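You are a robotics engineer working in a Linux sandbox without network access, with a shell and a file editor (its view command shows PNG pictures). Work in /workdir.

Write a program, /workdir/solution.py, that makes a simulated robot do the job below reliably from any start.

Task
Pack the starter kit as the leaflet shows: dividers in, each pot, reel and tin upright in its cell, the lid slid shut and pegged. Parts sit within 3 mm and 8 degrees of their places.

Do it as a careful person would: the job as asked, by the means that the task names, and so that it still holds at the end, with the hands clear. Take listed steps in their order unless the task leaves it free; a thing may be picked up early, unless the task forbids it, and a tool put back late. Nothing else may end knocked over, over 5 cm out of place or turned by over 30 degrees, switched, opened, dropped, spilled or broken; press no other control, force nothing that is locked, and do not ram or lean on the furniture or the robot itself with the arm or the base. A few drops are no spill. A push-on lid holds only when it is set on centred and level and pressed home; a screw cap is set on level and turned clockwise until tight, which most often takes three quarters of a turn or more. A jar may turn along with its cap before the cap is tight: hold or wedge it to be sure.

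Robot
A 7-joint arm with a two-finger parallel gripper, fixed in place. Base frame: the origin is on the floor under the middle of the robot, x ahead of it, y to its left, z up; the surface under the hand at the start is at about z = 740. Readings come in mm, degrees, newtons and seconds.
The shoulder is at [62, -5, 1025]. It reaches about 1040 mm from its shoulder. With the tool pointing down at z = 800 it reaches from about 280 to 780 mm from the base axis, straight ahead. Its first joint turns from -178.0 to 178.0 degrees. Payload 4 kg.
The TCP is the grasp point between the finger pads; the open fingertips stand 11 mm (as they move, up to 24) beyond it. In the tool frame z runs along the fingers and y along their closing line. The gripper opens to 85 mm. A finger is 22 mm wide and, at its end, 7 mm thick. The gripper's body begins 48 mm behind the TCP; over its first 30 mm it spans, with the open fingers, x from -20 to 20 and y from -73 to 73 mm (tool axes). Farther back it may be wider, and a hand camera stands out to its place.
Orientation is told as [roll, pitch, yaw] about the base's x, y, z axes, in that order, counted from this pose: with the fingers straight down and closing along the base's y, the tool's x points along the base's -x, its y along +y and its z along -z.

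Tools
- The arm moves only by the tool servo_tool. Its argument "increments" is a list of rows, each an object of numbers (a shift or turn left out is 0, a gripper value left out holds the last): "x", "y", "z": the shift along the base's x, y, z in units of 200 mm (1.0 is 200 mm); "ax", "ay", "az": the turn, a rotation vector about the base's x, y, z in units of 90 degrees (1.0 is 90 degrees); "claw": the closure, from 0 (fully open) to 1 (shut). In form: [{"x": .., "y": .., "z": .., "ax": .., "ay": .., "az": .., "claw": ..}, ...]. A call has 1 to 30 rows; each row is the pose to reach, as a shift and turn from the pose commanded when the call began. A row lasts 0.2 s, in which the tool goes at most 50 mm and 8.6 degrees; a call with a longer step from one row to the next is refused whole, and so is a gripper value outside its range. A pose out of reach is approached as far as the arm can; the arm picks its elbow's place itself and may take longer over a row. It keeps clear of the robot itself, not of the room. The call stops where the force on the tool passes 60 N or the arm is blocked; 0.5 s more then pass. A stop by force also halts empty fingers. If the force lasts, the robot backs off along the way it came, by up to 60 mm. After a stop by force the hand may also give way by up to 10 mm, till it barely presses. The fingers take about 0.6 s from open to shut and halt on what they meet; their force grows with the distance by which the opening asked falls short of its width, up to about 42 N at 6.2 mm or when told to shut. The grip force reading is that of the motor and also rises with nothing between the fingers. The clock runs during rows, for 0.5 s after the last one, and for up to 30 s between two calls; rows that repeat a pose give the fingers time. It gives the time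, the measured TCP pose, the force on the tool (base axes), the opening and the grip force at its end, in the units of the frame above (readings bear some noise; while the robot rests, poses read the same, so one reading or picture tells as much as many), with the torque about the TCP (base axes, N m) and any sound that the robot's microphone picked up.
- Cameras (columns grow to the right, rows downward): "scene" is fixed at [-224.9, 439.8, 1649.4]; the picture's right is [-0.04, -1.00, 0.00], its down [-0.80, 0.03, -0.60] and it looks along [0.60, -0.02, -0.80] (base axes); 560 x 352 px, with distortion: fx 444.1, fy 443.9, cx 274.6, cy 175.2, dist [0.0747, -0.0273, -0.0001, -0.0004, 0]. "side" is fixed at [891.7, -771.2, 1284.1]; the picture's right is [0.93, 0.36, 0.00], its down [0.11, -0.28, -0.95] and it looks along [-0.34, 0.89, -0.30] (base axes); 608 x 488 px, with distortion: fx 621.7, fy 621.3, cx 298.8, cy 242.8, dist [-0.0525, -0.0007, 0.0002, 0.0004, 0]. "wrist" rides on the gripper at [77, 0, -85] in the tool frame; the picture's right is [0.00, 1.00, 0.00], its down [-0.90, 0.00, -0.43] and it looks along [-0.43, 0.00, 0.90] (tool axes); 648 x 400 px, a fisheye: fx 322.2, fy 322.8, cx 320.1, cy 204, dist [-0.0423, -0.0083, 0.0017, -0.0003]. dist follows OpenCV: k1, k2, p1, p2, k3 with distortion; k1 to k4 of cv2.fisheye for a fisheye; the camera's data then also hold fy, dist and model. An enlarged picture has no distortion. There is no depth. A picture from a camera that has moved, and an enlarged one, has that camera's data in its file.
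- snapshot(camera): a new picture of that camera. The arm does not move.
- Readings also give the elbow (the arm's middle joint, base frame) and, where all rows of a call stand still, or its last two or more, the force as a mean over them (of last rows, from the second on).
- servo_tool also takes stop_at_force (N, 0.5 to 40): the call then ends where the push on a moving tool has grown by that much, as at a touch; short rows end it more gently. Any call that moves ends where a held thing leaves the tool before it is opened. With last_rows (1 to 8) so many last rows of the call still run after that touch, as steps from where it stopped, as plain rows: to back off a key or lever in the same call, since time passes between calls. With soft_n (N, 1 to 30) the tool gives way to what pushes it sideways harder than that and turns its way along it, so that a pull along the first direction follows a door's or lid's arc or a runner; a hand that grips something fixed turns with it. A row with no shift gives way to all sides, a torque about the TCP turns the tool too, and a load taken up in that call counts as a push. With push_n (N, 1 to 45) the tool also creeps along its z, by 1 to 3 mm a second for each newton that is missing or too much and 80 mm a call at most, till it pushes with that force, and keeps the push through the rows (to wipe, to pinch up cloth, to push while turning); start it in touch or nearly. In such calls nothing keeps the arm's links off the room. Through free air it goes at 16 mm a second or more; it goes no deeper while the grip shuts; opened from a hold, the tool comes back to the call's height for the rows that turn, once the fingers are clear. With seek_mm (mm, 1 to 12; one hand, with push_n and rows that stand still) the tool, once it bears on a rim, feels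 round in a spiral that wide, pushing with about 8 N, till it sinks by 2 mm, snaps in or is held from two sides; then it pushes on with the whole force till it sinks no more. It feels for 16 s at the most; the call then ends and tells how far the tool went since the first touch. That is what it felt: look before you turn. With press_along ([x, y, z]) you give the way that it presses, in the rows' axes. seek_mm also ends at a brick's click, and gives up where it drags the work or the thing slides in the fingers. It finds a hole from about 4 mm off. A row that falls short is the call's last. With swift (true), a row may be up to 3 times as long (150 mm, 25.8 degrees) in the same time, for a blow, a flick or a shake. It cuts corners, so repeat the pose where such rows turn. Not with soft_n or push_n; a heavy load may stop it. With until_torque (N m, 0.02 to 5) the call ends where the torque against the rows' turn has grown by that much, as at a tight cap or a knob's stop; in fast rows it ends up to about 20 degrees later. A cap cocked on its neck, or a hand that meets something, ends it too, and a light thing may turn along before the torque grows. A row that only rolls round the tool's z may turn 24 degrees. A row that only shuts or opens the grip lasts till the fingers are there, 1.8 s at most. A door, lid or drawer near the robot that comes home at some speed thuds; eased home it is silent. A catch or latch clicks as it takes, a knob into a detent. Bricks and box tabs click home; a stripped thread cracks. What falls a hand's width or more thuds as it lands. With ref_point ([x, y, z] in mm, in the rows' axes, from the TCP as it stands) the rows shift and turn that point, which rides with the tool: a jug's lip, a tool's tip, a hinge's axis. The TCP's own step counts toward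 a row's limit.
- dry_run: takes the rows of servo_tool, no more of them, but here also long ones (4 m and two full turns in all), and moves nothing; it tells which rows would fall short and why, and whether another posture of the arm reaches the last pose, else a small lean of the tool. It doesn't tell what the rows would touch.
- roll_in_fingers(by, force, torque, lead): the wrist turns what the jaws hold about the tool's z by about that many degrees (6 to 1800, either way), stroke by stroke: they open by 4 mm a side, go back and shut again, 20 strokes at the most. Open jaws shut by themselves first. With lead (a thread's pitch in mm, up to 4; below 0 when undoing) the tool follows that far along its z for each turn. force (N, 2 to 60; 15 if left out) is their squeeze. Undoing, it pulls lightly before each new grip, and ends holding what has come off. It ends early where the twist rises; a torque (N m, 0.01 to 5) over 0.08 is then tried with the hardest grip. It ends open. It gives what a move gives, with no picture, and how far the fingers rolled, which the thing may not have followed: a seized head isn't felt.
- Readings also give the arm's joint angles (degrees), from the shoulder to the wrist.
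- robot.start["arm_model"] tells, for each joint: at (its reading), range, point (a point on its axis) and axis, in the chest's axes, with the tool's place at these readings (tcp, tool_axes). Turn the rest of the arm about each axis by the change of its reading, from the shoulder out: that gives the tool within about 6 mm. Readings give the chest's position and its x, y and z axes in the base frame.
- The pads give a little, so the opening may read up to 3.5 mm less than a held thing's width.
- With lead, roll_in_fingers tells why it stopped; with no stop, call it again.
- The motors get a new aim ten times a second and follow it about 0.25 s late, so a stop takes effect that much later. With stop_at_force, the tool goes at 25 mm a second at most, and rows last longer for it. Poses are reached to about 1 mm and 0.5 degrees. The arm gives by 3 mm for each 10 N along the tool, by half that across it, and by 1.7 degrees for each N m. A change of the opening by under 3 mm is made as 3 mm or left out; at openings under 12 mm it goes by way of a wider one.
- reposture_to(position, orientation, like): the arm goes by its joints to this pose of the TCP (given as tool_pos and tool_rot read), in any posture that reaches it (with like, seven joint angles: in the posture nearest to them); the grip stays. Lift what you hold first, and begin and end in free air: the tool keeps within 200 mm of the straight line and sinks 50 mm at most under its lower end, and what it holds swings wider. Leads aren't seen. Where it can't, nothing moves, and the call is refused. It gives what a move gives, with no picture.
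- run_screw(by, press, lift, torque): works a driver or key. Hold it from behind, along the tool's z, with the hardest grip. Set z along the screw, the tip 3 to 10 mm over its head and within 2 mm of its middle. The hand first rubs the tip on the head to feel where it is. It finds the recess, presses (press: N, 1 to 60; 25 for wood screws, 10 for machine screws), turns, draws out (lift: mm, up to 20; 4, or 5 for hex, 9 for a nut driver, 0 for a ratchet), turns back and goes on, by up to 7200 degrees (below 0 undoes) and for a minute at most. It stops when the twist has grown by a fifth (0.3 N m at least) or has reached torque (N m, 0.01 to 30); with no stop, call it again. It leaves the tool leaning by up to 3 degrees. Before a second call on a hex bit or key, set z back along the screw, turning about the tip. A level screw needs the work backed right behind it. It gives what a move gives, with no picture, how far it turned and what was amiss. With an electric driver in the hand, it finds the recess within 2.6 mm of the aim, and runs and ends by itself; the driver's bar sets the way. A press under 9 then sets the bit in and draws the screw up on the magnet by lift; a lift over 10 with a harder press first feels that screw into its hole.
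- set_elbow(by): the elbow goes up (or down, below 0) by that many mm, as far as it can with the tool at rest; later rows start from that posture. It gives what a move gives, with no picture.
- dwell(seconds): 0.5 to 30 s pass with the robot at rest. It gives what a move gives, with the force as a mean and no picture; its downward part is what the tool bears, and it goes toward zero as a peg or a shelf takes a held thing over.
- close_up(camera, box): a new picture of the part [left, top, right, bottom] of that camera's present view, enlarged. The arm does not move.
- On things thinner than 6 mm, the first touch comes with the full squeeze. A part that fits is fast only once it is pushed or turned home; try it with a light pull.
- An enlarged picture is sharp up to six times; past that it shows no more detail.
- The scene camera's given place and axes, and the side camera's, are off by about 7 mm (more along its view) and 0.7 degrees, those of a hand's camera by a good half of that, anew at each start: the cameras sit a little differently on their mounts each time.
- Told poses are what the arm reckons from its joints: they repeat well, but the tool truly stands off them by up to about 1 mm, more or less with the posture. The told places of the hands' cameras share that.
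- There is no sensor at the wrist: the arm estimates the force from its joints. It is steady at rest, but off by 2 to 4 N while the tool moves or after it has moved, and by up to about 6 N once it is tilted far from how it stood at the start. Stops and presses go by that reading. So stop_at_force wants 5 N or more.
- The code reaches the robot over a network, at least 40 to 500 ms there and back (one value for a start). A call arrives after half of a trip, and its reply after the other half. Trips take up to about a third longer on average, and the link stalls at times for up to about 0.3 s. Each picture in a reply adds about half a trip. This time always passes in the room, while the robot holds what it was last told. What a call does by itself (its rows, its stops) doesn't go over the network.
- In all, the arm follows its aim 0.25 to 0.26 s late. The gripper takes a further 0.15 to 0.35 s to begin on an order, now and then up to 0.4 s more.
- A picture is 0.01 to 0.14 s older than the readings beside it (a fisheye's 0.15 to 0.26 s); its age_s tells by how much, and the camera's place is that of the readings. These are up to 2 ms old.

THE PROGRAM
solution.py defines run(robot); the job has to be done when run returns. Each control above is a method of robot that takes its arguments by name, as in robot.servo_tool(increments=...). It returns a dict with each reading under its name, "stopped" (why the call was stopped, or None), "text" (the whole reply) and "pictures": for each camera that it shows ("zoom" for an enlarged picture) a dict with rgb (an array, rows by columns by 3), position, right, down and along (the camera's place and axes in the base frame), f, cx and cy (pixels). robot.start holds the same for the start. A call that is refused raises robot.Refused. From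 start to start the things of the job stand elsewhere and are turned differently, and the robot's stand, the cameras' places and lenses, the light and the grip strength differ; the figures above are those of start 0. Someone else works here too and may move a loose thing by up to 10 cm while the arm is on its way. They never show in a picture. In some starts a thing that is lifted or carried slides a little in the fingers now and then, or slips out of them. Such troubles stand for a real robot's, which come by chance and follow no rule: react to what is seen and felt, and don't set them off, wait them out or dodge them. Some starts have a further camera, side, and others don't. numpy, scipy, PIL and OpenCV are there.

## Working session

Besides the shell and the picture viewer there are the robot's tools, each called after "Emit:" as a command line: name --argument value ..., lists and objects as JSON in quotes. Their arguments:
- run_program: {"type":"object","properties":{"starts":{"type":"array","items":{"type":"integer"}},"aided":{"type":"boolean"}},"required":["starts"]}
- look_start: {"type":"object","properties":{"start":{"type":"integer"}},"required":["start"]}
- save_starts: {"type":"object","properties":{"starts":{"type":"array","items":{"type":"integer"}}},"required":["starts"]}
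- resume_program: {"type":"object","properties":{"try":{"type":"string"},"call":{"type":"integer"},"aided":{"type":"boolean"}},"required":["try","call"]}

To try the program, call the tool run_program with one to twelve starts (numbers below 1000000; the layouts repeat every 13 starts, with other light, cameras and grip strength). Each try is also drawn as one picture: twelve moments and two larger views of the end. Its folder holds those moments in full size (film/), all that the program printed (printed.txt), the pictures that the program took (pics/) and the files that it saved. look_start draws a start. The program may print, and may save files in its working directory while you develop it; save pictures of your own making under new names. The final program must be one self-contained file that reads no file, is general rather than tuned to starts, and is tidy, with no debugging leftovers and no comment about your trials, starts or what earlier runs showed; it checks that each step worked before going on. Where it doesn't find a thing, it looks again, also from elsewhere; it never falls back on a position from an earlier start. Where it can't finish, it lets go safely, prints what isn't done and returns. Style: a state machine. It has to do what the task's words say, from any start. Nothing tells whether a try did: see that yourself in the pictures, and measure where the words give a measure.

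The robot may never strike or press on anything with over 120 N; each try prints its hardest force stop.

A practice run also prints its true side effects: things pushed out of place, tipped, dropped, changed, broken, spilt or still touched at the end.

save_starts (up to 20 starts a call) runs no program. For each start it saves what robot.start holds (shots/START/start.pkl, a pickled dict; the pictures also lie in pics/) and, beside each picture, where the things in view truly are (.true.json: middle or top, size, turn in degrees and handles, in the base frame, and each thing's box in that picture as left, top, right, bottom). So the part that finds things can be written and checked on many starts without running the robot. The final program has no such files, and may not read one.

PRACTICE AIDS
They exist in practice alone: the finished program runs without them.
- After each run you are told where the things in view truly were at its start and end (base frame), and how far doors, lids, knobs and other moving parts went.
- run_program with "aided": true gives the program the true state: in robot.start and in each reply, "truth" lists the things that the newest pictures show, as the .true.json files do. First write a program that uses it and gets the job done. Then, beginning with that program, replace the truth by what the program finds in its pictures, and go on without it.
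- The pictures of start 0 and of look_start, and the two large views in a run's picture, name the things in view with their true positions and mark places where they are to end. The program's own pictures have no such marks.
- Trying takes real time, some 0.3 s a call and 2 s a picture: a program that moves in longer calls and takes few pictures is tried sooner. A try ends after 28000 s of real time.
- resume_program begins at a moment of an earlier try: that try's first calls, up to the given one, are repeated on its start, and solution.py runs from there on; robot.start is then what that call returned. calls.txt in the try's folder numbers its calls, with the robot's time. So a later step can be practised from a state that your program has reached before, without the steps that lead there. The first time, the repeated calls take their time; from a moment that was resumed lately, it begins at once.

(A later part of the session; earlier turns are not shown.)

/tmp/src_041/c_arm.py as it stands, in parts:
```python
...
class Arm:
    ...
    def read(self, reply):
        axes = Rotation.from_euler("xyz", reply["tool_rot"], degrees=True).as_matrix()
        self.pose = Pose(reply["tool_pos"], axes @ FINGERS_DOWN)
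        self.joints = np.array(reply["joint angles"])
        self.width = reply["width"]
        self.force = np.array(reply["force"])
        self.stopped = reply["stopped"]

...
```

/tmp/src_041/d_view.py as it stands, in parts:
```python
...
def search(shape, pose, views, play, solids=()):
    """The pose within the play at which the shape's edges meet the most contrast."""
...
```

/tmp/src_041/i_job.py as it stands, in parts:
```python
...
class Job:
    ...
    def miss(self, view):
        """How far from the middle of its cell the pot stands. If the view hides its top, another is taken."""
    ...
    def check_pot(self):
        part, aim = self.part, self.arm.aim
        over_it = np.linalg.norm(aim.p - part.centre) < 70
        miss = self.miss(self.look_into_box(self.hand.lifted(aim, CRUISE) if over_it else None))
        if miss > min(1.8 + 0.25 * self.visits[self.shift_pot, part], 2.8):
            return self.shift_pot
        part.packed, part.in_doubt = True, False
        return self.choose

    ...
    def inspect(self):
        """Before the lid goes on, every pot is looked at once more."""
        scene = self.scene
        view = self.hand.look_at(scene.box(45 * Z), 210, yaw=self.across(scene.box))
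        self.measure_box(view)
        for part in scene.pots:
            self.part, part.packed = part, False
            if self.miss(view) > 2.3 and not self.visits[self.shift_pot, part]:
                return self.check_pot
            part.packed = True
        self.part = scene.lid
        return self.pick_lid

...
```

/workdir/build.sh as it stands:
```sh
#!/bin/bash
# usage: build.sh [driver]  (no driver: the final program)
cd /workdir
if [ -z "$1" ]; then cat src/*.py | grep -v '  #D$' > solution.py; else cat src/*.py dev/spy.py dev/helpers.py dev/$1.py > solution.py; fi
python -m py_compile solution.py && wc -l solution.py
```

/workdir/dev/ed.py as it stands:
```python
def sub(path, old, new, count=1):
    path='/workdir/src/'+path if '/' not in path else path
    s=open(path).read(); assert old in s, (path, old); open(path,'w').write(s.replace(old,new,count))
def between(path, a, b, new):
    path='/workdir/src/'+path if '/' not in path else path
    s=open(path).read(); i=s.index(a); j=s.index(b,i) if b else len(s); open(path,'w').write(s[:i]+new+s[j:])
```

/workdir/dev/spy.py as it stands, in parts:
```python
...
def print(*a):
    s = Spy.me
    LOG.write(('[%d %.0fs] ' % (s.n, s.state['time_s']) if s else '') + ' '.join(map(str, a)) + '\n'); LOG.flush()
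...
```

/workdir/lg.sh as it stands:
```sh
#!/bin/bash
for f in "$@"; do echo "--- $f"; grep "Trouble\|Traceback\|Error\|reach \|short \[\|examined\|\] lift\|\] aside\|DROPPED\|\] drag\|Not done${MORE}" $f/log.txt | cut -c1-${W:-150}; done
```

Emit:
run_program --starts '[329,330,331,332]' --aided true

```text
start 329: the program ran to its end; ended at 990 s after 411 calls; force stops 0; side effects: none; picture: runs/041_start329/film.png
truly, at the start (base frame, mm): kit box middle [503.0, 519.0, 771.0], turned -51.0 degrees; long divider middle [617.0, 284.0, 759.0], turned -54.0 degrees; short divider middle [530.0, 220.0, 759.0], turned -54.0 degrees; short divider middle [559.0, 242.0, 759.0], turned -54.0 degrees; short divider middle [588.0, 263.0, 759.0], turned -54.0 degrees; red bead pot middle [277.0, 612.0, 760.0], turned 44.0 degrees; yellow bead pot middle [449.0, 400.0, 760.0], turned 140.0 degrees; green bead pot middle [163.0, 616.0, 760.0], turned -176.0 degrees; purple bead pot middle [247.0, 850.0, 760.0], turned -100.0 degrees; pink bead pot middle [312.0, 659.0, 760.0], turned 148.0 degrees; white thread reel middle [246.0, 745.0, 760.0], turned -119.0 degrees; blue thread reel middle [400.0, 714.0, 760.0], turned 97.0 degrees; clasp tin middle [318.0, 395.0, 759.0], turned 166.0 degrees; sliding lid middle [720.0, 351.0, 752.0], turned 138.0 degrees; locking peg middle [269.0, 514.0, 756.0], turned -16.0 degrees; peg block middle [375.0, 361.0, 751.0], turned -45.0 degrees
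truly, at the end (base frame, mm): kit box middle [434.0, 527.0, 771.0], turned -32.0 degrees; long divider middle [429.0, 531.0, 762.0], turned -32.0 degrees; short divider middle [475.0, 503.0, 762.0], turned 58.0 degrees; short divider middle [429.0, 530.0, 762.0], turned 58.0 degrees; short divider middle [383.0, 559.0, 762.0], turned -122.0 degrees; red bead pot middle [375.0, 598.0, 768.0], turned -122.0 degrees; yellow bead pot middle [421.0, 569.0, 768.0], turned -179.0 degrees; green bead pot middle [466.0, 541.0, 768.0], turned -107.0 degrees; purple bead pot middle [511.0, 511.0, 768.0], turned -159.0 degrees; pink bead pot middle [347.0, 551.0, 768.0], turned -139.0 degrees; white thread reel middle [392.0, 523.0, 768.0], turned -156.0 degrees; blue thread reel middle [437.0, 494.0, 768.0], turned 56.0 degrees; clasp tin middle [483.0, 467.0, 767.0], turned -14.0 degrees; sliding lid middle [437.0, 527.0, 804.0], turned -32.0 degrees; locking peg middle [528.0, 469.0, 796.0], turned 155.0 degrees; peg block middle [375.0, 361.0, 751.0], turned -45.0 degrees
packed 14 troubles 4
peak MB 558

start 330: the program ran to its end; ended at 834 s after 404 calls; force stops 0; side effects: none; picture: runs/041_start330/film.png
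truly, at the start (base frame, mm): kit box middle [463.0, 376.0, 771.0], turned -44.0 degrees; long divider middle [655.0, 149.0, 759.0], turned -27.0 degrees; short divider middle [606.0, 52.0, 759.0], turned -27.0 degrees; short divider middle [623.0, 84.0, 759.0], turned -27.0 degrees; short divider middle [639.0, 116.0, 759.0], turned -27.0 degrees; red bead pot middle [354.0, 317.0, 760.0], turned 62.0 degrees; yellow bead pot middle [93.0, 534.0, 760.0], turned -5.0 degrees; green bead pot middle [162.0, 573.0, 760.0], turned 152.0 degrees; purple bead pot middle [527.0, 487.0, 760.0], turned -47.0 degrees; pink bead pot middle [227.0, 445.0, 760.0], turned 23.0 degrees; white thread reel middle [248.0, 537.0, 760.0], turned 37.0 degrees; blue thread reel middle [397.0, 638.0, 760.0], turned -27.0 degrees; clasp tin middle [490.0, 556.0, 759.0], turned -12.0 degrees; sliding lid middle [799.0, 229.0, 752.0], turned -44.0 degrees; locking peg middle [583.0, 482.0, 756.0], turned -159.0 degrees
truly, at the end (base frame, mm): kit box middle [465.0, 378.0, 771.0], turned -45.0 degrees; long divider middle [460.0, 382.0, 762.0], turned -45.0 degrees; short divider middle [498.0, 345.0, 762.0], turned 45.0 degrees; short divider middle [460.0, 383.0, 762.0], turned 46.0 degrees; short divider middle [421.0, 420.0, 762.0], turned 45.0 degrees; red bead pot middle [421.0, 458.0, 768.0], turned -43.0 degrees; yellow bead pot middle [460.0, 421.0, 768.0], turned 174.0 degrees; green bead pot middle [498.0, 384.0, 768.0], turned 46.0 degrees; purple bead pot middle [537.0, 345.0, 768.0], turned -105.0 degrees; pink bead pot middle [384.0, 420.0, 768.0], turned -65.0 degrees; white thread reel middle [422.0, 383.0, 768.0], turned 4.0 degrees; blue thread reel middle [460.0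, 344.0, 768.0], turned -143.0 degrees; clasp tin middle [498.0, 307.0, 767.0], turned 154.0 degrees; sliding lid middle [467.0, 377.0, 804.0], turned -45.0 degrees; locking peg middle [543.0, 300.0, 796.0], turned -108.0 degrees; peg block middle [445.0, 219.0, 751.0], turned -45.0 degrees
packed 14 troubles 3
peak MB 625

start 331: the program ran to its end; ended at 994 s after 447 calls; force stops 0; side effects: none; picture: runs/041_start331/film.png
truly, at the start (base frame, mm): kit box middle [462.0, 365.0, 771.0], turned 129.0 degrees; long divider middle [653.0, 177.0, 759.0], turned -42.0 degrees; short divider middle [580.0, 97.0, 759.0], turned -42.0 degrees; short divider middle [604.0, 123.0, 759.0], turned -42.0 degrees; short divider middle [628.0, 150.0, 759.0], turned -42.0 degrees; red bead pot middle [283.0, 652.0, 760.0], turned -124.0 degrees; yellow bead pot middle [345.0, 606.0, 760.0], turned 116.0 degrees; green bead pot middle [240.0, 421.0, 760.0], turned 21.0 degrees; purple bead pot middle [247.0, 548.0, 760.0], turned 87.0 degrees; pink bead pot middle [596.0, 389.0, 760.0], turned 63.0 degrees; white thread reel middle [166.0, 659.0, 760.0], turned 31.0 degrees; blue thread reel middle [307.0, 326.0, 760.0], turned 159.0 degrees; clasp tin middle [195.0, 489.0, 759.0], turned 86.0 degrees; sliding lid middle [770.0, 227.0, 752.0], turned -50.0 degrees; locking peg middle [397.0, 528.0, 756.0], turned 80.0 degrees
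truly, at the end (base frame, mm): kit box middle [489.0, 357.0, 771.0], turned 129.0 degrees; long divider middle [493.0, 352.0, 762.0], turned -51.0 degrees; short divider middle [459.0, 394.0, 762.0], turned 40.0 degrees; short divider middle [493.0, 352.0, 762.0], turned 39.0 degrees; short divider middle [527.0, 310.0, 762.0], turned -141.0 degrees; red bead pot middle [523.0, 272.0, 768.0], turned 145.0 degrees; yellow bead pot middle [490.0, 314.0, 768.0], turned 98.0 degrees; green bead pot middle [456.0, 356.0, 768.0], turned 22.0 degrees; purple bead pot middle [421.0, 397.0, 768.0], turned 21.0 degrees; pink bead pot middle [564.0, 307.0, 768.0], turned -178.0 degrees; white thread reel middle [531.0, 349.0, 768.0], turned -11.0 degrees; blue thread reel middle [496.0, 391.0, 768.0], turned 132.0 degrees; clasp tin middle [462.0, 433.0, 767.0], turned 38.0 degrees; sliding lid middle [487.0, 359.0, 804.0], turned 129.0 degrees; locking peg middle [419.0, 443.0, 796.0], turned 15.0 degrees; peg block middle [410.0, 255.0, 751.0], turned -45.0 degrees
packed 14 troubles 4
peak MB 619

start 332: the program ran to its end; ended at 737 s after 366 calls; force stops 0; side effects: none; picture: runs/041_start332/film.png
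truly, at the start (base frame, mm): kit box middle [416.0, 370.0, 771.0], turned -45.0 degrees; long divider middle [632.0, 110.0, 759.0], turned -47.0 degrees; short divider middle [553.0, 37.0, 759.0], turned -47.0 degrees; short divider middle [579.0, 61.0, 759.0], turned -47.0 degrees; short divider middle [605.0, 86.0, 759.0], turned -47.0 degrees; red bead pot middle [284.0, 310.0, 760.0], turned 7.0 degrees; yellow bead pot middle [117.0, 648.0, 760.0], turned 10.0 degrees; green bead pot middle [160.0, 592.0, 760.0], turned -143.0 degrees; purple bead pot middle [266.0, 747.0, 760.0], turned -42.0 degrees; pink bead pot middle [327.0, 527.0, 760.0], turned -132.0 degrees; white thread reel middle [256.0, 493.0, 760.0], turned -98.0 degrees; blue thread reel middle [437.0, 518.0, 760.0], turned -11.0 degrees; clasp tin middle [207.0, 383.0, 759.0], turned -115.0 degrees; sliding lid middle [854.0, 237.0, 752.0], turned 98.0 degrees; locking peg middle [502.0, 175.0, 756.0], turned 75.0 degrees; peg block middle [375.0, 219.0, 751.0], turned -45.0 degrees
truly, at the end (base frame, mm): kit box middle [417.0, 373.0, 771.0], turned -45.0 degrees; long divider middle [413.0, 377.0, 762.0], turned -45.0 degrees; short divider middle [451.0, 339.0, 762.0], turned 45.0 degrees; short divider middle [413.0, 378.0, 762.0], turned 45.0 degrees; short divider middle [374.0, 416.0, 762.0], turned -135.0 degrees; red bead pot middle [376.0, 454.0, 768.0], turned -128.0 degrees; yellow bead pot middle [413.0, 416.0, 768.0], turned -28.0 degrees; green bead pot middle [452.0, 377.0, 768.0], turned 50.0 degrees; purple bead pot middle [489.0, 340.0, 768.0], turned -117.0 degrees; pink bead pot middle [338.0, 416.0, 768.0], turned -162.0 degrees; white thread reel middle [374.0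, 378.0, 768.0], turned -168.0 degrees; blue thread reel middle [413.0, 341.0, 768.0], turned -47.0 degrees; clasp tin middle [451.0, 301.0, 767.0], turned 28.0 degrees; sliding lid middle [419.0, 371.0, 804.0], turned -45.0 degrees; locking peg middle [495.0, 295.0, 796.0], turned -1.0 degrees; peg block middle [375.0, 219.0, 751.0], turned -45.0 degrees
packed 14 troubles 2
peak MB 628
```

```bash
cd /workdir; W=140 ./lg.sh runs/041_* | head -60; grep -h "\] result" runs/041_start329/log.txt | cut -c1-130 | head -30
```

```text
--- runs/041_start329
[47 120s] Trouble: the long divider slipped out of the fingers.
[48 121s] Trouble: stopped on the way: stopped in row 1: the held thing left the tool; the commanded pose is now the measured one.
[77 199s] examined [617.6 283.9 760. ] merit 1.17 at [617.7 284.6 758.5] tilt 0  | err [ 0.7 -0.4 -0.5] true tilt 0
[79 207s] lift 3.1 lean 0 4 16.0 [-60.    0.   33.9] [0.0, 0.0, -1.0]
[84 217s] aside [672.7 147.3 740. ] [0.0, 0.0, 1.0] lean 0
[200 488s] Trouble: the fingers did not close on the yellow pot.
[301 716s] lift 3.2 lean 10 50 74 [ 0.   2.6 28.2] [-0.0, -0.2, -1.0]
[306 728s] aside [697.  153.1 740. ] [0.0, 0.0, 1.0] lean 10
[320 767s] Trouble: the lid slipped out of the fingers.
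[347 831s] examined [697.3 155.6 760. ] merit 1.45 at [698.5 153.  752. ] tilt 0  | err [-0.5 -1.   0. ] true tilt 0
[376 906s] lift 6.5 lean 55 16.0 32.0 [-16.1   0.    8.2] [0.8, 0.0, 0.6]
[383 921s] aside [256.1 483.7 748. ] [-1.0, 0.0, 0.0] lean 35
[390 941s] lift 2.4 lean 40 16.0 32.0 [18.8  0.  33.5] [-0.8, 0.0, -0.6]
--- runs/041_start330
[128 264s] Trouble: the green pot slipped out of the fingers.
[156 328s] examined [162.7 572.4 760. ] merit 1.21 at [165.9 567.6 760. ] tilt 0  | err [ 0.9 -0.4  0. ] true tilt 0
[162 344s] Trouble: the green pot slipped out of the fingers.
[190 404s] examined [166.3 567.9 760. ] merit 1.26 at [165.3 594.6 760. ] tilt 0  | err [ 0.3 -0.4  0. ] true tilt 0
[217 458s] Trouble: the yellow pot slipped out of the fingers.
[243 511s] examined [ 93.9 533.6 760. ] merit 1.12 at [113.4 531.2 760. ] tilt 0  | err [0.4 0.2 0. ] true tilt 0
[329 672s] lift 3.7 lean 15 50 74 [-0.  -3.9 28.7] [0.0, 0.3, -1.0]
[334 681s] aside [313.2 604.  740. ] [0.0, 0.0, 1.0] lean 15
[370 761s] lift 5.9 lean 55 16.0 32.0 [-16.1   0.    8.2] [0.8, 0.0, 0.6]
[377 773s] aside [367.9 581.4 748. ] [-1.0, 0.0, 0.0] lean 35
[384 792s] lift 2.4 lean 40 16.0 32.0 [18.8  0.  33.5] [-0.8, 0.0, -0.6]
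--- runs/041_start331
[30 59s] Trouble: the box was not where it had been seen.
[184 388s] Trouble: the red pot slipped out of the fingers.
[210 446s] examined [352.5 589.4 760. ] merit 1.30 at [307.4 605.5 760. ] tilt 0  | err [-1.6 -0.5  0. ] true tilt 0
[278 588s] lift 3.0 lean 10 50 74 [-0.  -2.6 28.2] [0.0, 0.2, -1.0]
[283 598s] aside [238.9 577.8 740. ] [0.0, 0.0, 1.0] lean 10
[299 642s] Trouble: the lid slipped out of the fingers.
[327 703s] examined [260.6 568.1 760. ] merit 1.40 at [253.  571.4 752. ] tilt 0  | err [-2.  -0.6  0. ] true tilt 0
[356 776s] lift 6.0 lean 55 16.0 32.0 [-16.1   0.    8.2] [0.8, 0.0, 0.6]
[363 788s] aside [372.7 579.  748. ] [-1.0, 0.0, 0.0] lean 35
[369 806s] lift 2.4 lean 40 16.0 32.0 [18.8  0.  33.5] [-0.8, 0.0, -0.6]
[376 821s] Trouble: the peg slipped out of the fingers.
[402 874s] examined [348.5 583.1 760. ] merit 0.72 at [456.7 482.7 766.4] tilt 90 box | err [ 116.7 -101.3   18.4] true tilt 91
[412 909s] examined [447.9 484.6 760. ] merit 1.16 at [338.8 583.3 748. ] tilt 90  | err [-1.2 -0.7  0. ] true tilt 91
[423 941s] examined [330.3 586.1 760. ] merit 1.18 at [338.8 583.5 748. ] tilt 90  | err [-1.2 -0.5  0. ] true tilt 91
[425 953s] lift 2.2 lean 40 16.0 32.0 [18.8  0.  33.5] [-0.8, 0.0, -0.6]
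--- runs/041_start332
[139 284s] Trouble: the green pot slipped out of the fingers.
[168 348s] examined [161.2 590.9 760. ] merit 1.31 at [160.  593.5 760. ] tilt 0  | err [ 0.  -0.5  0. ] true tilt 0
[267 536s] lift 4.6 lean 25 50 74 [ 0.   6.4 29.2] [-0.0, -0.4, -0.9]
[272 544s] aside [675.9 222.3 740. ] [0.0, 0.0, 1.0] lean 25
[286 576s] Trouble: the fingers did not close on the lid.
[332 668s] lift 6.9 lean 55 16.0 32.0 [-16.1   0.    8.2] [0.8, 0.0, 0.6]
[338 678s] aside [614.3 296.3 748. ] [-1.0, 0.0, 0.0] lean 35
[344 694s] lift 2.4 lean 40 16.0 32.0 [18.8  0.  33.5] [-0.8, 0.0, -0.6]
[107 272s] result long divider at [-0.7  0.3] yaw 0 tilt 0 z [748.0, 776.0]
[126 317s] result short divider at [0.3 1.2] yaw 1 tilt 0 z [748.0, 776.0]
[146 364s] result short divider at [-0.2 -0.6] yaw 0 tilt 0 z [748.0, 776.0]
[166 413s] result short divider at [-0.9  0.8] yaw 0 tilt 0 z [748.0, 776.0]
[181 446s] result purple pot at [-0.7  0. ] yaw 53 tilt 0 z [748.0, 788.0] seen [-0.7 -0.5] colour 0.92
[194 476s] result green pot at [-1.6  1.3] yaw -75 tilt 0 z [748.0, 788.0] seen [-0.7  0.9] colour 0.92
[230 559s] result yellow pot at [-0.6  1.3] yaw 33 tilt 0 z [748.0, 788.0] seen [-0.1  1.2] colour 0.89
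[244 589s] result red pot at [-1.   1.5] yaw -90 tilt 0 z [748.0, 788.0] seen [-0.7  1.2] colour 0.92
[259 622s] result clasp tin at [-2.   1.5] yaw 18 tilt 0 z [748.0, 786.0] seen [-0.6  1.3] colour 0.92
[273 654s] result blue reel at [-0.5  0.6] yaw 88 tilt 0 z [748.0, 788.0] seen [-0.3  0.4] colour 0.92
[286 682s] result white reel at [-0.9  0.9] yaw 56 tilt 0 z [748.0, 788.0] seen [-0.6  1.2] colour 0.92
[299 711s] result pink pot at [0.1 1. ] yaw 73 tilt 0 z [748.0, 788.0] seen [0.7 0.7] colour 0.92
[312 747s] result purple pot at [-1.5 -0.5] yaw 53 tilt 0 z [748.0, 788.0] seen [ 0.1 -0.4] colour 0.92
[312 747s] result green pot at [-1.6  1.2] yaw -75 tilt 0 z [748.0, 788.0] seen [-0.5  1. ] colour 0.77
[312 747s] result yellow pot at [-0.6  1.3] yaw 33 tilt 0 z [748.0, 788.0] seen [-0.5  1.2] colour 0.76
[312 747s] result red pot at [-0.9  1.7] yaw -90 tilt 0 z [748.0, 788.0] seen [-0.8  0.9] colour 0.92
[312 747s] result clasp tin at [-2.1  1.4] yaw 18 tilt 0 z [748.0, 786.0] seen [-1.1  1.3] colour 0.92
[312 747s] result blue reel at [-0.5  0.5] yaw 88 tilt 0 z [748.0, 788.0] seen [-0.5  0.4] colour 0.92
[312 747s] result white reel at [-0.9  0.9] yaw 56 tilt 0 z [748.0, 788.0] seen [-0.3  1.3] colour 0.92
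[312 747s] result pink pot at [0.1 1. ] yaw 73 tilt 0 z [748.0, 788.0] seen [0.6 0.8] colour 0.92
[349 841s] result purple pot at [-1.5 -0.5] yaw 53 tilt 0 z [748.0, 788.0] seen [ 0.1 -0.4] colour 0.92
[349 841s] result green pot at [-1.6  1.2] yaw -75 tilt 0 z [748.0, 788.0] seen [-0.5  1. ] colour 0.77
[349 841s] result yellow pot at [-0.6  1.3] yaw 33 tilt 0 z [748.0, 788.0] seen [-0.5  1.2] colour 0.70
[349 841s] result red pot at [-0.9  1.7] yaw -90 tilt 0 z [748.0, 788.0] seen [-0.7  0.9] colour 0.92
[349 841s] result clasp tin at [-2.1  1.4] yaw 18 tilt 0 z [748.0, 786.0] seen [-1.1  1.2] colour 0.92
[349 841s] result blue reel at [-0.5  0.5] yaw 88 tilt 0 z [748.0, 788.0] seen [-0.4  0.5] colour 0.92
[349 841s] result white reel at [-0.9  0.9] yaw 56 tilt 0 z [748.0, 788.0] seen [-0.5  1.3] colour 0.92
[349 841s] result pink pot at [0.1 1. ] yaw 73 tilt 0 z [748.0, 788.0] seen [0.6 0.8] colour 0.92
[374 901s] result lid at [0.  1.6] yaw 0 tilt 0 z [792.0, 816.0] seen [ 1.2  0.1 52. ]
```

Emit:
run_program --starts '[333,334,335,336]' --aided true

```text
start 333: the program ran to its end; ended at 673 s after 336 calls; force stops 0; side effects: none; picture: runs/042_start333/film.png
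truly, at the start (base frame, mm): kit box middle [423.0, 307.0, 771.0], turned 46.0 degrees; long divider middle [704.0, 77.0, 759.0], turned -30.0 degrees; short divider middle [650.0, -16.0, 759.0], turned -30.0 degrees; short divider middle [668.0, 15.0, 759.0], turned -30.0 degrees; short divider middle [686.0, 46.0, 759.0], turned -30.0 degrees; red bead pot middle [464.0, 587.0, 760.0], turned -116.0 degrees; yellow bead pot middle [392.0, 566.0, 760.0], turned -140.0 degrees; green bead pot middle [477.0, 683.0, 760.0], turned -41.0 degrees; purple bead pot middle [567.0, 508.0, 760.0], turned -1.0 degrees; pink bead pot middle [595.0, 282.0, 760.0], turned 22.0 degrees; white thread reel middle [258.0, 521.0, 760.0], turned -145.0 degrees; blue thread reel middle [414.0, 473.0, 760.0], turned -39.0 degrees; clasp tin middle [503.0, 486.0, 759.0], turned -46.0 degrees; sliding lid middle [872.0, 141.0, 752.0], turned -48.0 degrees; locking peg middle [521.0, 112.0, 756.0], turned -114.0 degrees; peg block middle [481.0, 184.0, 751.0], turned -45.0 degrees
truly, at the end (base frame, mm): kit box middle [441.0, 327.0, 771.0], turned -14.0 degrees; long divider middle [435.0, 328.0, 762.0], turned -14.0 degrees; short divider middle [488.0, 315.0, 762.0], turned 76.0 degrees; short divider middle [435.0, 328.0, 762.0], turned 76.0 degrees; short divider middle [383.0, 341.0, 762.0], turned 76.0 degrees; red bead pot middle [364.0, 374.0, 768.0], turned -102.0 degrees; yellow bead pot middle [416.0, 360.0, 768.0], turned 79.0 degrees; green bead pot middle [469.0, 349.0, 768.0], turned 1.0 degrees; purple bead pot middle [522.0, 335.0, 768.0], turned -47.0 degrees; pink bead pot middle [351.0, 322.0, 768.0], turned 22.0 degrees; white thread reel middle [404.0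, 309.0, 768.0], turned 176.0 degrees; blue thread reel middle [455.0, 295.0, 768.0], turned 87.0 degrees; clasp tin middle [508.0, 283.0, 767.0], turned 133.0 degrees; sliding lid middle [444.0, 326.0, 804.0], turned -14.0 degrees; locking peg middle [549.0, 300.0, 796.0], turned -162.0 degrees; peg block middle [481.0, 184.0, 751.0], turned -45.0 degrees
packed 14 troubles 1
peak MB 608

start 334: the program ran to its end; ended at 632 s after 302 calls; force stops 0; side effects: none; picture: runs/042_start334/film.png
truly, at the start (base frame, mm): kit box middle [419.0, 424.0, 771.0], turned 43.0 degrees; long divider middle [744.0, 128.0, 759.0], turned -51.0 degrees; short divider middle [659.0, 60.0, 759.0], turned -51.0 degrees; short divider middle [687.0, 83.0, 759.0], turned -51.0 degrees; short divider middle [715.0, 105.0, 759.0], turned -51.0 degrees; red bead pot middle [305.0, 472.0, 760.0], turned 108.0 degrees; yellow bead pot middle [353.0, 640.0, 760.0], turned 83.0 degrees; green bead pot middle [224.0, 500.0, 760.0], turned -19.0 degrees; purple bead pot middle [329.0, 568.0, 760.0], turned 175.0 degrees; pink bead pot middle [222.0, 586.0, 760.0], turned 48.0 degrees; white thread reel middle [258.0, 692.0, 760.0], turned 52.0 degrees; blue thread reel middle [495.0, 587.0, 760.0], turned -157.0 degrees; clasp tin middle [443.0, 658.0, 759.0], turned -167.0 degrees; sliding lid middle [756.0, 282.0, 752.0], turned -40.0 degrees; locking peg middle [571.0, 219.0, 756.0], turned -65.0 degrees
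truly, at the end (base frame, mm): kit box middle [455.0, 424.0, 771.0], turned 113.0 degrees; long divider middle [457.0, 418.0, 762.0], turned -67.0 degrees; short divider middle [436.0, 467.0, 762.0], turned 24.0 degrees; short divider middle [458.0, 418.0, 762.0], turned 23.0 degrees; short divider middle [478.0, 368.0, 762.0], turned -157.0 degrees; red bead pot middle [464.0, 333.0, 768.0], turned 163.0 degrees; yellow bead pot middle [444.0, 382.0, 768.0], turned 64.0 degrees; green bead pot middle [422.0, 431.0, 768.0], turned -22.0 degrees; purple bead pot middle [402.0, 481.0, 768.0], turned 123.0 degrees; pink bead pot middle [514.0, 354.0, 768.0], turned 10.0 degrees; white thread reel middle [492.0, 404.0, 768.0], turned -77.0 degrees; blue thread reel middle [473.0, 453.0, 768.0], turned 127.0 degrees; clasp tin middle [449.0, 503.0, 767.0], turned -157.0 degrees; sliding lid middle [454.0, 426.0, 804.0], turned 113.0 degrees; locking peg middle [411.0, 525.0, 796.0], turned -177.0 degrees; peg block middle [481.0, 255.0, 751.0], turned -45.0 degrees
packed 14 troubles 0
peak MB 462

start 335: the program ran to its end; ended at 633 s after 307 calls; force stops 0; side effects: none; picture: runs/042_start335/film.png
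truly, at the start (base frame, mm): kit box middle [616.0, 183.0, 771.0], turned 113.0 degrees; long divider middle [728.0, -95.0, 759.0], turned -47.0 degrees; short divider middle [650.0, -169.0, 759.0], turned -47.0 degrees; short divider middle [676.0, -145.0, 759.0], turned -47.0 degrees; short divider middle [702.0, -120.0, 759.0], turned -47.0 degrees; red bead pot middle [420.0, 87.0, 760.0], turned -164.0 degrees; yellow bead pot middle [277.0, 359.0, 760.0], turned -117.0 degrees; green bead pot middle [388.0, 351.0, 760.0], turned -148.0 degrees; purple bead pot middle [473.0, 353.0, 760.0], turned 45.0 degrees; pink bead pot middle [360.0, 289.0, 760.0], turned -68.0 degrees; white thread reel middle [295.0, 231.0, 760.0], turned 101.0 degrees; blue thread reel middle [600.0, 547.0, 760.0], turned -28.0 degrees; clasp tin middle [546.0, 477.0, 759.0], turned 62.0 degrees; sliding lid middle [827.0, -40.0, 752.0], turned -40.0 degrees; locking peg middle [605.0, -24.0, 756.0], turned -147.0 degrees; peg block middle [516.0, 7.0, 751.0], turned -45.0 degrees
truly, at the end (base frame, mm): kit box middle [620.0, 183.0, 771.0], turned 113.0 degrees; long divider middle [622.0, 177.0, 762.0], turned -67.0 degrees; short divider middle [601.0, 226.0, 762.0], turned 24.0 degrees; short divider middle [622.0, 177.0, 762.0], turned 23.0 degrees; short divider middle [643.0, 127.0, 762.0], turned 23.0 degrees; red bead pot middle [630.0, 92.0, 768.0], turned -101.0 degrees; yellow bead pot middle [608.0, 142.0, 768.0], turned -149.0 degrees; green bead pot middle [588.0, 191.0, 768.0], turned -151.0 degrees; purple bead pot middle [565.0, 240.0, 768.0], turned -21.0 degrees; pink bead pot middle [679.0, 114.0, 768.0], turned 3.0 degrees; white thread reel middle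 [658.0, 162.0, 768.0], turned 75.0 degrees; blue thread reel middle [637.0, 213.0, 768.0], turned -25.0 degrees; clasp tin middle [616.0, 263.0, 767.0], turned 24.0 degrees; sliding lid middle [619.0, 185.0, 804.0], turned 113.0 degrees; locking peg middle [576.0, 284.0, 796.0], turned 177.0 degrees; starter kit leaflet middle [831.0, 348.0, 873.0], turned -52.0 degrees
packed 14 troubles 1
peak MB 617

start 336: the program ran to its end; ended at 751 s after 319 calls; force stops 0; side effects: none; picture: runs/042_start336/film.png
truly, at the start (base frame, mm): kit box middle [495.0, 374.0, 771.0], turned -52.0 degrees; long divider middle [654.0, 140.0, 759.0], turned -40.0 degrees; short divider middle [584.0, 58.0, 759.0], turned -40.0 degrees; short divider middle [607.0, 85.0, 759.0], turned -40.0 degrees; short divider middle [630.0, 113.0, 759.0], turned -40.0 degrees; red bead pot middle [357.0, 296.0, 760.0], turned -118.0 degrees; yellow bead pot middle [236.0, 438.0, 760.0], turned -54.0 degrees; green bead pot middle [212.0, 505.0, 760.0], turned -115.0 degrees; purple bead pot middle [300.0, 382.0, 760.0], turned -63.0 degrees; pink bead pot middle [189.0, 617.0, 760.0], turned -56.0 degrees; white thread reel middle [397.0, 555.0, 760.0], turned -125.0 degrees; blue thread reel middle [485.0, 548.0, 760.0], turned -136.0 degrees; clasp tin middle [285.0, 611.0, 759.0], turned -77.0 degrees; sliding lid middle [846.0, 208.0, 752.0], turned -112.0 degrees; locking peg middle [330.0, 520.0, 756.0], turned 139.0 degrees; divider rack middle [619.0, 99.0, 746.0], turned -40.0 degrees
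truly, at the end (base frame, mm): kit box middle [496.0, 375.0, 771.0], turned -53.0 degrees; long divider middle [492.0, 380.0, 762.0], turned -53.0 degrees; short divider middle [525.0, 337.0, 762.0], turned 37.0 degrees; short divider middle [492.0, 380.0, 762.0], turned 37.0 degrees; short divider middle [459.0, 423.0, 762.0], turned -142.0 degrees; red bead pot middle [465.0, 460.0, 768.0], turned 72.0 degrees; yellow bead pot middle [497.0, 419.0, 768.0], turned -64.0 degrees; green bead pot middle [529.0, 374.0, 768.0], turned -119.0 degrees; purple bead pot middle [562.0, 332.0, 768.0], turned 51.0 degrees; pink bead pot middle [423.0, 428.0, 768.0], turned -109.0 degrees; white thread reel middle [455.0, 385.0, 768.0], turned 172.0 degrees; blue thread reel middle [488.0, 343.0, 768.0], turned -180.0 degrees; clasp tin middle [520.0, 300.0, 767.0], turned 54.0 degrees; sliding lid middle [497.0, 373.0, 804.0], turned -53.0 degrees; locking peg middle [563.0, 287.0, 796.0], turned -45.0 degrees; peg block middle [445.0, 219.0, 751.0], turned -45.0 degrees
packed 14 troubles 1
peak MB 580
```

```bash
cd /workdir; cat > tr.sh <<'EOF'
#!/bin/bash
# short digest: troubles, doubtful finds, worst final pot error
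for f in "$@"; do echo "--- $f"; grep "Trouble\|Traceback\|Error\|\] drag\|Not done\|\] clear " $f/log.txt | cut -c1-${W:-110}
python - $f <<'PY'
import re,sys,math
L=open(sys.argv[1]+'/log.txt').read().split('\n'); R={}
for l in L:
    g=re.search(r'result (.*) at \[\s*(\S+)\s+(\S+)\s*\] yaw (\S+) tilt (\S+)',l)
    if g: R[g[1] if 'short' not in g[1] else g[1]+str(len(R))]=(float(g[2]),float(g[3]),int(g[5]))
    g=re.search(r'examined.*merit (\S+).*err \[(.*)\]',l)
    if g and float(g[1])>0.65 and math.hypot(*map(float,g[2].split()))>6: print('  wrong find',l[:110])
print('  worst',sorted(((round(math.hypot(x,y),1),n) for n,(x,y,t) in R.items()),reverse=True)[:3],'tilts',[n for n,v in R.items() if v[2]>3])
PY
done
EOF
chmod +x tr.sh; ./tr.sh runs/042_*; ./tr.sh runs/040_* runs/041_* | grep worst
```

```text
--- runs/042_start333
[156 316s] Trouble: the fingers did not close on the yellow pot.
  worst [(1.2, 'purple pot'), (1.0, 'white reel'), (1.0, 'short divider3')] tilts []
--- runs/042_start334
  worst [(1.4, 'purple pot'), (1.4, 'blue reel'), (1.3, 'pink pot')] tilts []
--- runs/042_start335
[149 299s] Trouble: the red pot was not where it had been seen.
  worst [(1.2, 'purple pot'), (1.1, 'long divider'), (1.1, 'clasp tin')] tilts []
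--- runs/042_start336
[148 339s] Trouble: the yellow pot was not where it had been seen.
  worst [(1.6, 'pink pot'), (1.4, 'green pot'), (1.2, 'blue reel')] tilts []
  worst [(1.9, 'white reel'), (1.1, 'pink pot'), (1.0, 'yellow pot')] tilts []
  worst [(2.0, 'clasp tin'), (1.7, 'blue reel'), (1.6, 'pink pot')] tilts []
  worst [(1.5, 'short divider1'), (1.3, 'red pot'), (1.0, 'pink pot')] tilts []
  worst [(1.8, 'white reel'), (1.7, 'blue reel'), (1.6, 'yellow pot')] tilts []
  worst [(2.5, 'clasp tin'), (2.0, 'green pot'), (1.9, 'red pot')] tilts []
  worst [(1.3, 'clasp tin'), (1.2, 'green pot'), (0.9, 'white reel')] tilts []
  worst [(1.4, 'pink pot'), (1.4, 'clasp tin'), (1.3, 'blue reel')] tilts []
  worst [(2.1, 'pink pot'), (1.9, 'red pot'), (1.7, 'blue reel')] tilts []
```

```bash
cd /workdir && cat > dev/t45.py <<'EOF'
import re,glob,numpy as np,sys
T=[];S=[];N=[]
for r in sorted(glob.glob('runs/0[3-9]*'))+sorted(glob.glob('runs/1*')):
    try: L=open(r+'/log.txt').read().split('\n')
    except Exception: continue
    R={}
    for l in L:
        g=re.search(r'result (.*) at \[\s*(\S+)\s+(\S+)\s*\] yaw (\S+) tilt (\S+).*seen \[\s*(\S+)\s+(\S+)\s*\] colour',l)
        if g: R[g[1]]=[float(g[k]) for k in (2,3,6,7)]
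    if len(R)==8 and any('packed, shut' in l for l in L):
        a=np.array(list(R.values())); T.append(a[:,:2]); S.append(a[:,2:]); N.append((r,list(R)))
T=np.array(T);S=np.array(S); print(T.shape)
p=lambda x:np.percentile(np.linalg.norm(x,axis=-1),[50,90,99,100]).round(2)
print('true',p(T),'seen',p(S),'true-seen',p(T-S),'mean',T.mean((0,1)).round(2),S.mean((0,1)).round(2))
print('per pot true',T.mean(0).round(1).tolist()); print('per pot true-seen',(T-S).mean(0).round(1).tolist())
for i,j in np.argwhere(np.linalg.norm(T,axis=2)>2.2): print(N[i][0],N[i][1][j],T[i,j],S[i,j])
EOF
python dev/t45.py; grep -n "def inbox" -A12 dev/helpers.py | cut -c1-220
```

```text
(15, 8, 2)
true [0.86 1.66 2.07 2.52] seen [0.8  1.35 1.83 1.98] true-seen [0.54 0.94 1.3  1.6 ] mean [-0.08  0.18] [-0.08  0.16]
per pot true [[-0.2, -0.0], [-0.2, -0.1], [-0.3, 0.1], [0.3, 0.2], [-0.2, 0.3], [-0.3, 0.2], [-0.1, 0.3], [0.2, 0.5]]
per pot true-seen [[-0.4, -0.1], [-0.1, 0.0], [-0.0, 0.2], [0.2, 0.1], [0.1, -0.3], [-0.0, -0.1], [-0.1, -0.0], [0.3, 0.4]]
runs/041_start329 clasp tin [-2.1  1.4] [-1.1  1.2]
19:def inbox(part):
20-    b = true('kit box'); t = nearest(JOB.scene.box @ part.home, part.name)
21-    if not b or t is None: return ''
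22-    return '%s at %s yaw %.0f tilt %s z %s' % (part.name, (Pose(tpose(b[0]).p, JOB.scene.box.R).inv()(t['centre']) - part.home.p)[:2], wrap(t['yaw'] - b[0]['yaw'] - part.home.yaw, 180), t['tilt'], t['foot_top_z'])
23-class Tab:
24-    def __init__(s, pts): s.h = cv2.convexHull(np.float32(pts)[:, :2].copy())
25-    def margin(s, p): return np.array([cv2.pointPolygonTest(s.h, (float(q[0]), float(q[1])), True) + 45 for q in p.reshape(-1, 3)]).reshape(p.shape[:-1])
26-Tab.distance = lambda s, p: np.full(p.shape[:-1], np.inf)
27-def from_truth(job):
28-    sc = job.scene; sc.box = tpose(true('kit box')[0])
29-    if sc.rack is None:
30-        sc.rack = Pose((tpose(true('long')[0]).p + tpose(true('short')[0]).p) / 2, tpose(true('long')[0]).R).at_height(TABLE)
31-        sc.table = Tab([t['centre'] for t in Spy.me.truth]); sc.peg_block = tpose(true('peg block')[0]) if true('peg block') else None
```

```bash
cd /workdir && cat > /tmp/e6.py <<'EOF'
exec(open('/workdir/dev/ed.py').read())
sub('i_job.py','min(1.8 + 0.25 * self.visits[self.shift_pot, part], 2.8)','min(1.6 + 0.25 * self.visits[self.shift_pot, part], 2.8)')
sub('i_job.py','if self.miss(view) > 2.3 and','if self.miss(view) > 2.0 and')
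EOF
python /tmp/e6.py; ./build.sh drive
```

```text
2642 solution.py
```

Emit:
run_program --starts '[337,338,339,340]' --aided true

```text
start 337: the program ran to its end; ended at 700 s after 335 calls; force stops 0; side effects: none; picture: runs/043_start337/film.png
truly, at the start (base frame, mm): kit box middle [538.0, 285.0, 771.0], turned -40.0 degrees; long divider middle [729.0, 52.0, 759.0], turned -25.0 degrees; short divider middle [683.0, -46.0, 759.0], turned -25.0 degrees; short divider middle [698.0, -13.0, 759.0], turned -25.0 degrees; short divider middle [714.0, 20.0, 759.0], turned -25.0 degrees; red bead pot middle [314.0, 398.0, 760.0], turned 126.0 degrees; yellow bead pot middle [470.0, 586.0, 760.0], turned -48.0 degrees; green bead pot middle [315.0, 503.0, 760.0], turned 169.0 degrees; purple bead pot middle [414.0, 540.0, 760.0], turned -106.0 degrees; pink bead pot middle [480.0, 665.0, 760.0], turned 71.0 degrees; white thread reel middle [549.0, 512.0, 760.0], turned -75.0 degrees; blue thread reel middle [374.0, 451.0, 760.0], turned -78.0 degrees; clasp tin middle [307.0, 301.0, 759.0], turned 126.0 degrees; sliding lid middle [954.0, 156.0, 752.0], turned 149.0 degrees; locking peg middle [571.0, 451.0, 756.0], turned 141.0 degrees
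truly, at the end (base frame, mm): kit box middle [539.0, 287.0, 771.0], turned -40.0 degrees; long divider middle [534.0, 291.0, 762.0], turned -40.0 degrees; short divider middle [575.0, 256.0, 762.0], turned 49.0 degrees; short divider middle [534.0, 291.0, 762.0], turned 50.0 degrees; short divider middle [493.0, 326.0, 762.0], turned 50.0 degrees; red bead pot middle [490.0, 363.0, 768.0], turned -4.0 degrees; yellow bead pot middle [530.0, 330.0, 768.0], turned -78.0 degrees; green bead pot middle [572.0, 294.0, 768.0], turned 19.0 degrees; purple bead pot middle [614.0, 260.0, 768.0], turned -176.0 degrees; pink bead pot middle [454.0, 323.0, 768.0], turned 166.0 degrees; white thread reel middle [497.0, 289.0, 768.0], turned -91.0 degrees; blue thread reel middle [538.0, 254.0, 768.0], turned -123.0 degrees; clasp tin middle [579.0, 219.0, 767.0], turned -62.0 degrees; sliding lid middle [541.0, 285.0, 804.0], turned -40.0 degrees; locking peg middle [623.0, 216.0, 796.0], turned 123.0 degrees; peg block middle [516.0, 148.0, 751.0], turned -45.0 degrees
packed 14 troubles 2
peak MB 636

start 338: the program ran to its end; ended at 755 s after 325 calls; force stops 0; side effects: none; picture: runs/043_start338/film.png
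truly, at the start (base frame, mm): kit box middle [493.0, 476.0, 771.0], turned 50.0 degrees; long divider middle [594.0, 287.0, 759.0], turned -54.0 degrees; short divider middle [507.0, 223.0, 759.0], turned -54.0 degrees; short divider middle [536.0, 244.0, 759.0], turned -54.0 degrees; short divider middle [565.0, 265.0, 759.0], turned -54.0 degrees; red bead pot middle [437.0, 582.0, 760.0], turned -34.0 degrees; yellow bead pot middle [194.0, 477.0, 760.0], turned -61.0 degrees; green bead pot middle [260.0, 786.0, 760.0], turned -126.0 degrees; purple bead pot middle [348.0, 519.0, 760.0], turned 90.0 degrees; pink bead pot middle [209.0, 629.0, 760.0], turned -156.0 degrees; white thread reel middle [279.0, 449.0, 760.0], turned 38.0 degrees; blue thread reel middle [311.0, 610.0, 760.0], turned -22.0 degrees; clasp tin middle [254.0, 692.0, 759.0], turned -173.0 degrees; sliding lid middle [745.0, 323.0, 752.0], turned -46.0 degrees; locking peg middle [308.0, 411.0, 756.0], turned -111.0 degrees; divider rack middle [551.0, 255.0, 746.0], turned -54.0 degrees
truly, at the end (base frame, mm): kit box middle [440.0, 490.0, 771.0], turned -30.0 degrees; long divider middle [434.0, 493.0, 762.0], turned -30.0 degrees; short divider middle [482.0, 466.0, 762.0], turned 60.0 degrees; short divider middle [434.0, 492.0, 762.0], turned 60.0 degrees; short divider middle [388.0, 519.0, 762.0], turned 60.0 degrees; red bead pot middle [378.0, 556.0, 768.0], turned 160.0 degrees; yellow bead pot middle [425.0, 530.0, 768.0], turned -110.0 degrees; green bead pot middle [472.0, 504.0, 768.0], turned -117.0 degrees; purple bead pot middle [519.0, 476.0, 768.0], turned 29.0 degrees; pink bead pot middle [352.0, 509.0, 768.0], turned 114.0 degrees; white thread reel middle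 [398.0, 483.0, 768.0], turned 20.0 degrees; blue thread reel middle [446.0, 457.0, 768.0], turned -70.0 degrees; clasp tin middle [492.0, 430.0, 767.0], turned -9.0 degrees; sliding lid middle [443.0, 488.0, 804.0], turned -30.0 degrees; locking peg middle [536.0, 435.0, 796.0], turned -139.0 degrees; peg block middle [410.0, 325.0, 751.0], turned -45.0 degrees
packed 14 troubles 0
peak MB 433

start 339: the program ran to its end; ended at 870 s after 397 calls; force stops 0; side effects: none; picture: runs/043_start339/film.png
truly, at the start (base frame, mm): kit box middle [596.0, 362.0, 771.0], turned -14.0 degrees; long divider middle [744.0, 141.0, 759.0], turned -51.0 degrees; short divider middle [660.0, 73.0, 759.0], turned -51.0 degrees; short divider middle [688.0, 96.0, 759.0], turned -51.0 degrees; short divider middle [716.0, 118.0, 759.0], turned -51.0 degrees; red bead pot middle [263.0, 672.0, 760.0], turned 154.0 degrees; yellow bead pot middle [368.0, 322.0, 760.0], turned -42.0 degrees; green bead pot middle [469.0, 486.0, 760.0], turned 157.0 degrees; purple bead pot middle [396.0, 589.0, 760.0], turned -107.0 degrees; pink bead pot middle [273.0, 470.0, 760.0], turned -94.0 degrees; white thread reel middle [361.0, 764.0, 760.0], turned 138.0 degrees; blue thread reel middle [325.0, 514.0, 760.0], turned 68.0 degrees; clasp tin middle [409.0, 456.0, 759.0], turned -117.0 degrees; sliding lid middle [917.0, 192.0, 752.0], turned 165.0 degrees; locking peg middle [776.0, 10.0, 756.0], turned 116.0 degrees; peg block middle [516.0, 219.0, 751.0], turned -45.0 degrees
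truly, at the end (base frame, mm): kit box middle [595.0, 364.0, 771.0], turned -54.0 degrees; long divider middle [591.0, 369.0, 762.0], turned -54.0 degrees; short divider middle [623.0, 326.0, 762.0], turned 36.0 degrees; short divider middle [591.0, 369.0, 762.0], turned 36.0 degrees; short divider middle [559.0, 413.0, 762.0], turned -144.0 degrees; red bead pot middle [566.0, 451.0, 768.0], turned 177.0 degrees; yellow bead pot middle [598.0, 408.0, 768.0], turned -61.0 degrees; green bead pot middle [630.0, 364.0, 768.0], turned 151.0 degrees; purple bead pot middle [662.0, 319.0, 768.0], turned -180.0 degrees; pink bead pot middle [523.0, 420.0, 768.0], turned 54.0 degrees; white thread reel middle [555.0, 377.0, 768.0], turned 111.0 degrees; blue thread reel middle [586.0, 332.0, 768.0], turned -91.0 degrees; clasp tin middle [617.0, 288.0, 767.0], turned -126.0 degrees; sliding lid middle [597.0, 363.0, 804.0], turned -54.0 degrees; locking peg middle [659.0, 275.0, 796.0], turned -100.0 degrees; peg block middle [516.0, 219.0, 751.0], turned -45.0 degrees
packed 14 troubles 3
peak MB 590

start 340: the program ran to its end; ended at 680 s after 320 calls; force stops 0; side effects: none; picture: runs/043_start340/film.png
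truly, at the start (base frame, mm): kit box middle [504.0, 472.0, 771.0], turned -52.0 degrees; long divider middle [711.0, 220.0, 759.0], turned -48.0 degrees; short divider middle [630.0, 148.0, 759.0], turned -48.0 degrees; short divider middle [657.0, 172.0, 759.0], turned -48.0 degrees; short divider middle [684.0, 196.0, 759.0], turned -48.0 degrees; red bead pot middle [446.0, 715.0, 760.0], turned 54.0 degrees; yellow bead pot middle [299.0, 469.0, 760.0], turned -113.0 degrees; green bead pot middle [512.0, 682.0, 760.0], turned 170.0 degrees; purple bead pot middle [369.0, 406.0, 760.0], turned 104.0 degrees; pink bead pot middle [206.0, 655.0, 760.0], turned -150.0 degrees; white thread reel middle [253.0, 577.0, 760.0], turned 140.0 degrees; blue thread reel middle [311.0, 758.0, 760.0], turned -70.0 degrees; clasp tin middle [314.0, 607.0, 759.0], turned 30.0 degrees; sliding lid middle [799.0, 337.0, 752.0], turned 137.0 degrees; locking peg middle [568.0, 328.0, 756.0], turned -136.0 degrees; peg block middle [481.0, 325.0, 751.0], turned -45.0 degrees
truly, at the end (base frame, mm): kit box middle [505.0, 473.0, 771.0], turned -52.0 degrees; long divider middle [501.0, 478.0, 762.0], turned -52.0 degrees; short divider middle [534.0, 435.0, 762.0], turned 38.0 degrees; short divider middle [501.0, 478.0, 762.0], turned 39.0 degrees; short divider middle [468.0, 520.0, 762.0], turned -142.0 degrees; red bead pot middle [472.0, 558.0, 768.0], turned 92.0 degrees; yellow bead pot middle [506.0, 516.0, 768.0], turned -85.0 degrees; green bead pot middle [539.0, 473.0, 768.0], turned 87.0 degrees; purple bead pot middle [572.0, 432.0, 768.0], turned -126.0 degrees; pink bead pot middle [429.0, 524.0, 768.0], turned 159.0 degrees; white thread reel middle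 [464.0, 484.0, 768.0], turned 112.0 degrees; blue thread reel middle [498.0, 440.0, 768.0], turned -131.0 degrees; clasp tin middle [530.0, 398.0, 767.0], turned 8.0 degrees; sliding lid middle [507.0, 471.0, 804.0], turned -51.0 degrees; locking peg middle [574.0, 387.0, 796.0], turned -118.0 degrees; peg block middle [481.0, 325.0, 751.0], turned -45.0 degrees
packed 14 troubles 1
peak MB 482
```

```bash
cd /workdir; ./tr.sh runs/043_*; grep -c "== shift_pot" runs/043_*/log.txt
```

```text
--- runs/043_start337
[95 192s] Trouble: the short divider slipped out of the fingers.
[96 193s] Trouble: stopped on the way: stopped in row 1: the held thing left the tool; the commanded pose is n
  worst [(1.9, 'green pot'), (1.8, 'red pot'), (1.6, 'pink pot')] tilts []
--- runs/043_start338
  worst [(1.6, 'pink pot'), (1.6, 'blue reel'), (1.1, 'purple pot')] tilts []
--- runs/043_start339
[192 403s] Trouble: the blue reel slipped out of the fingers.
[253 534s] Trouble: the pink pot slipped out of the fingers.
[302 640s] Trouble: the fingers did not close on the lid.
  worst [(2.2, 'white reel'), (1.6, 'short divider3'), (1.6, 'purple pot')] tilts []
--- runs/043_start340
[127 268s] Trouble: the green pot slipped out of the fingers.
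  worst [(1.8, 'white reel'), (1.4, 'blue reel'), (0.9, 'pink pot')] tilts []
runs/043_start337/log.txt:1
runs/043_start338/log.txt:0
runs/043_start339/log.txt:0
runs/043_start340/log.txt:0
```

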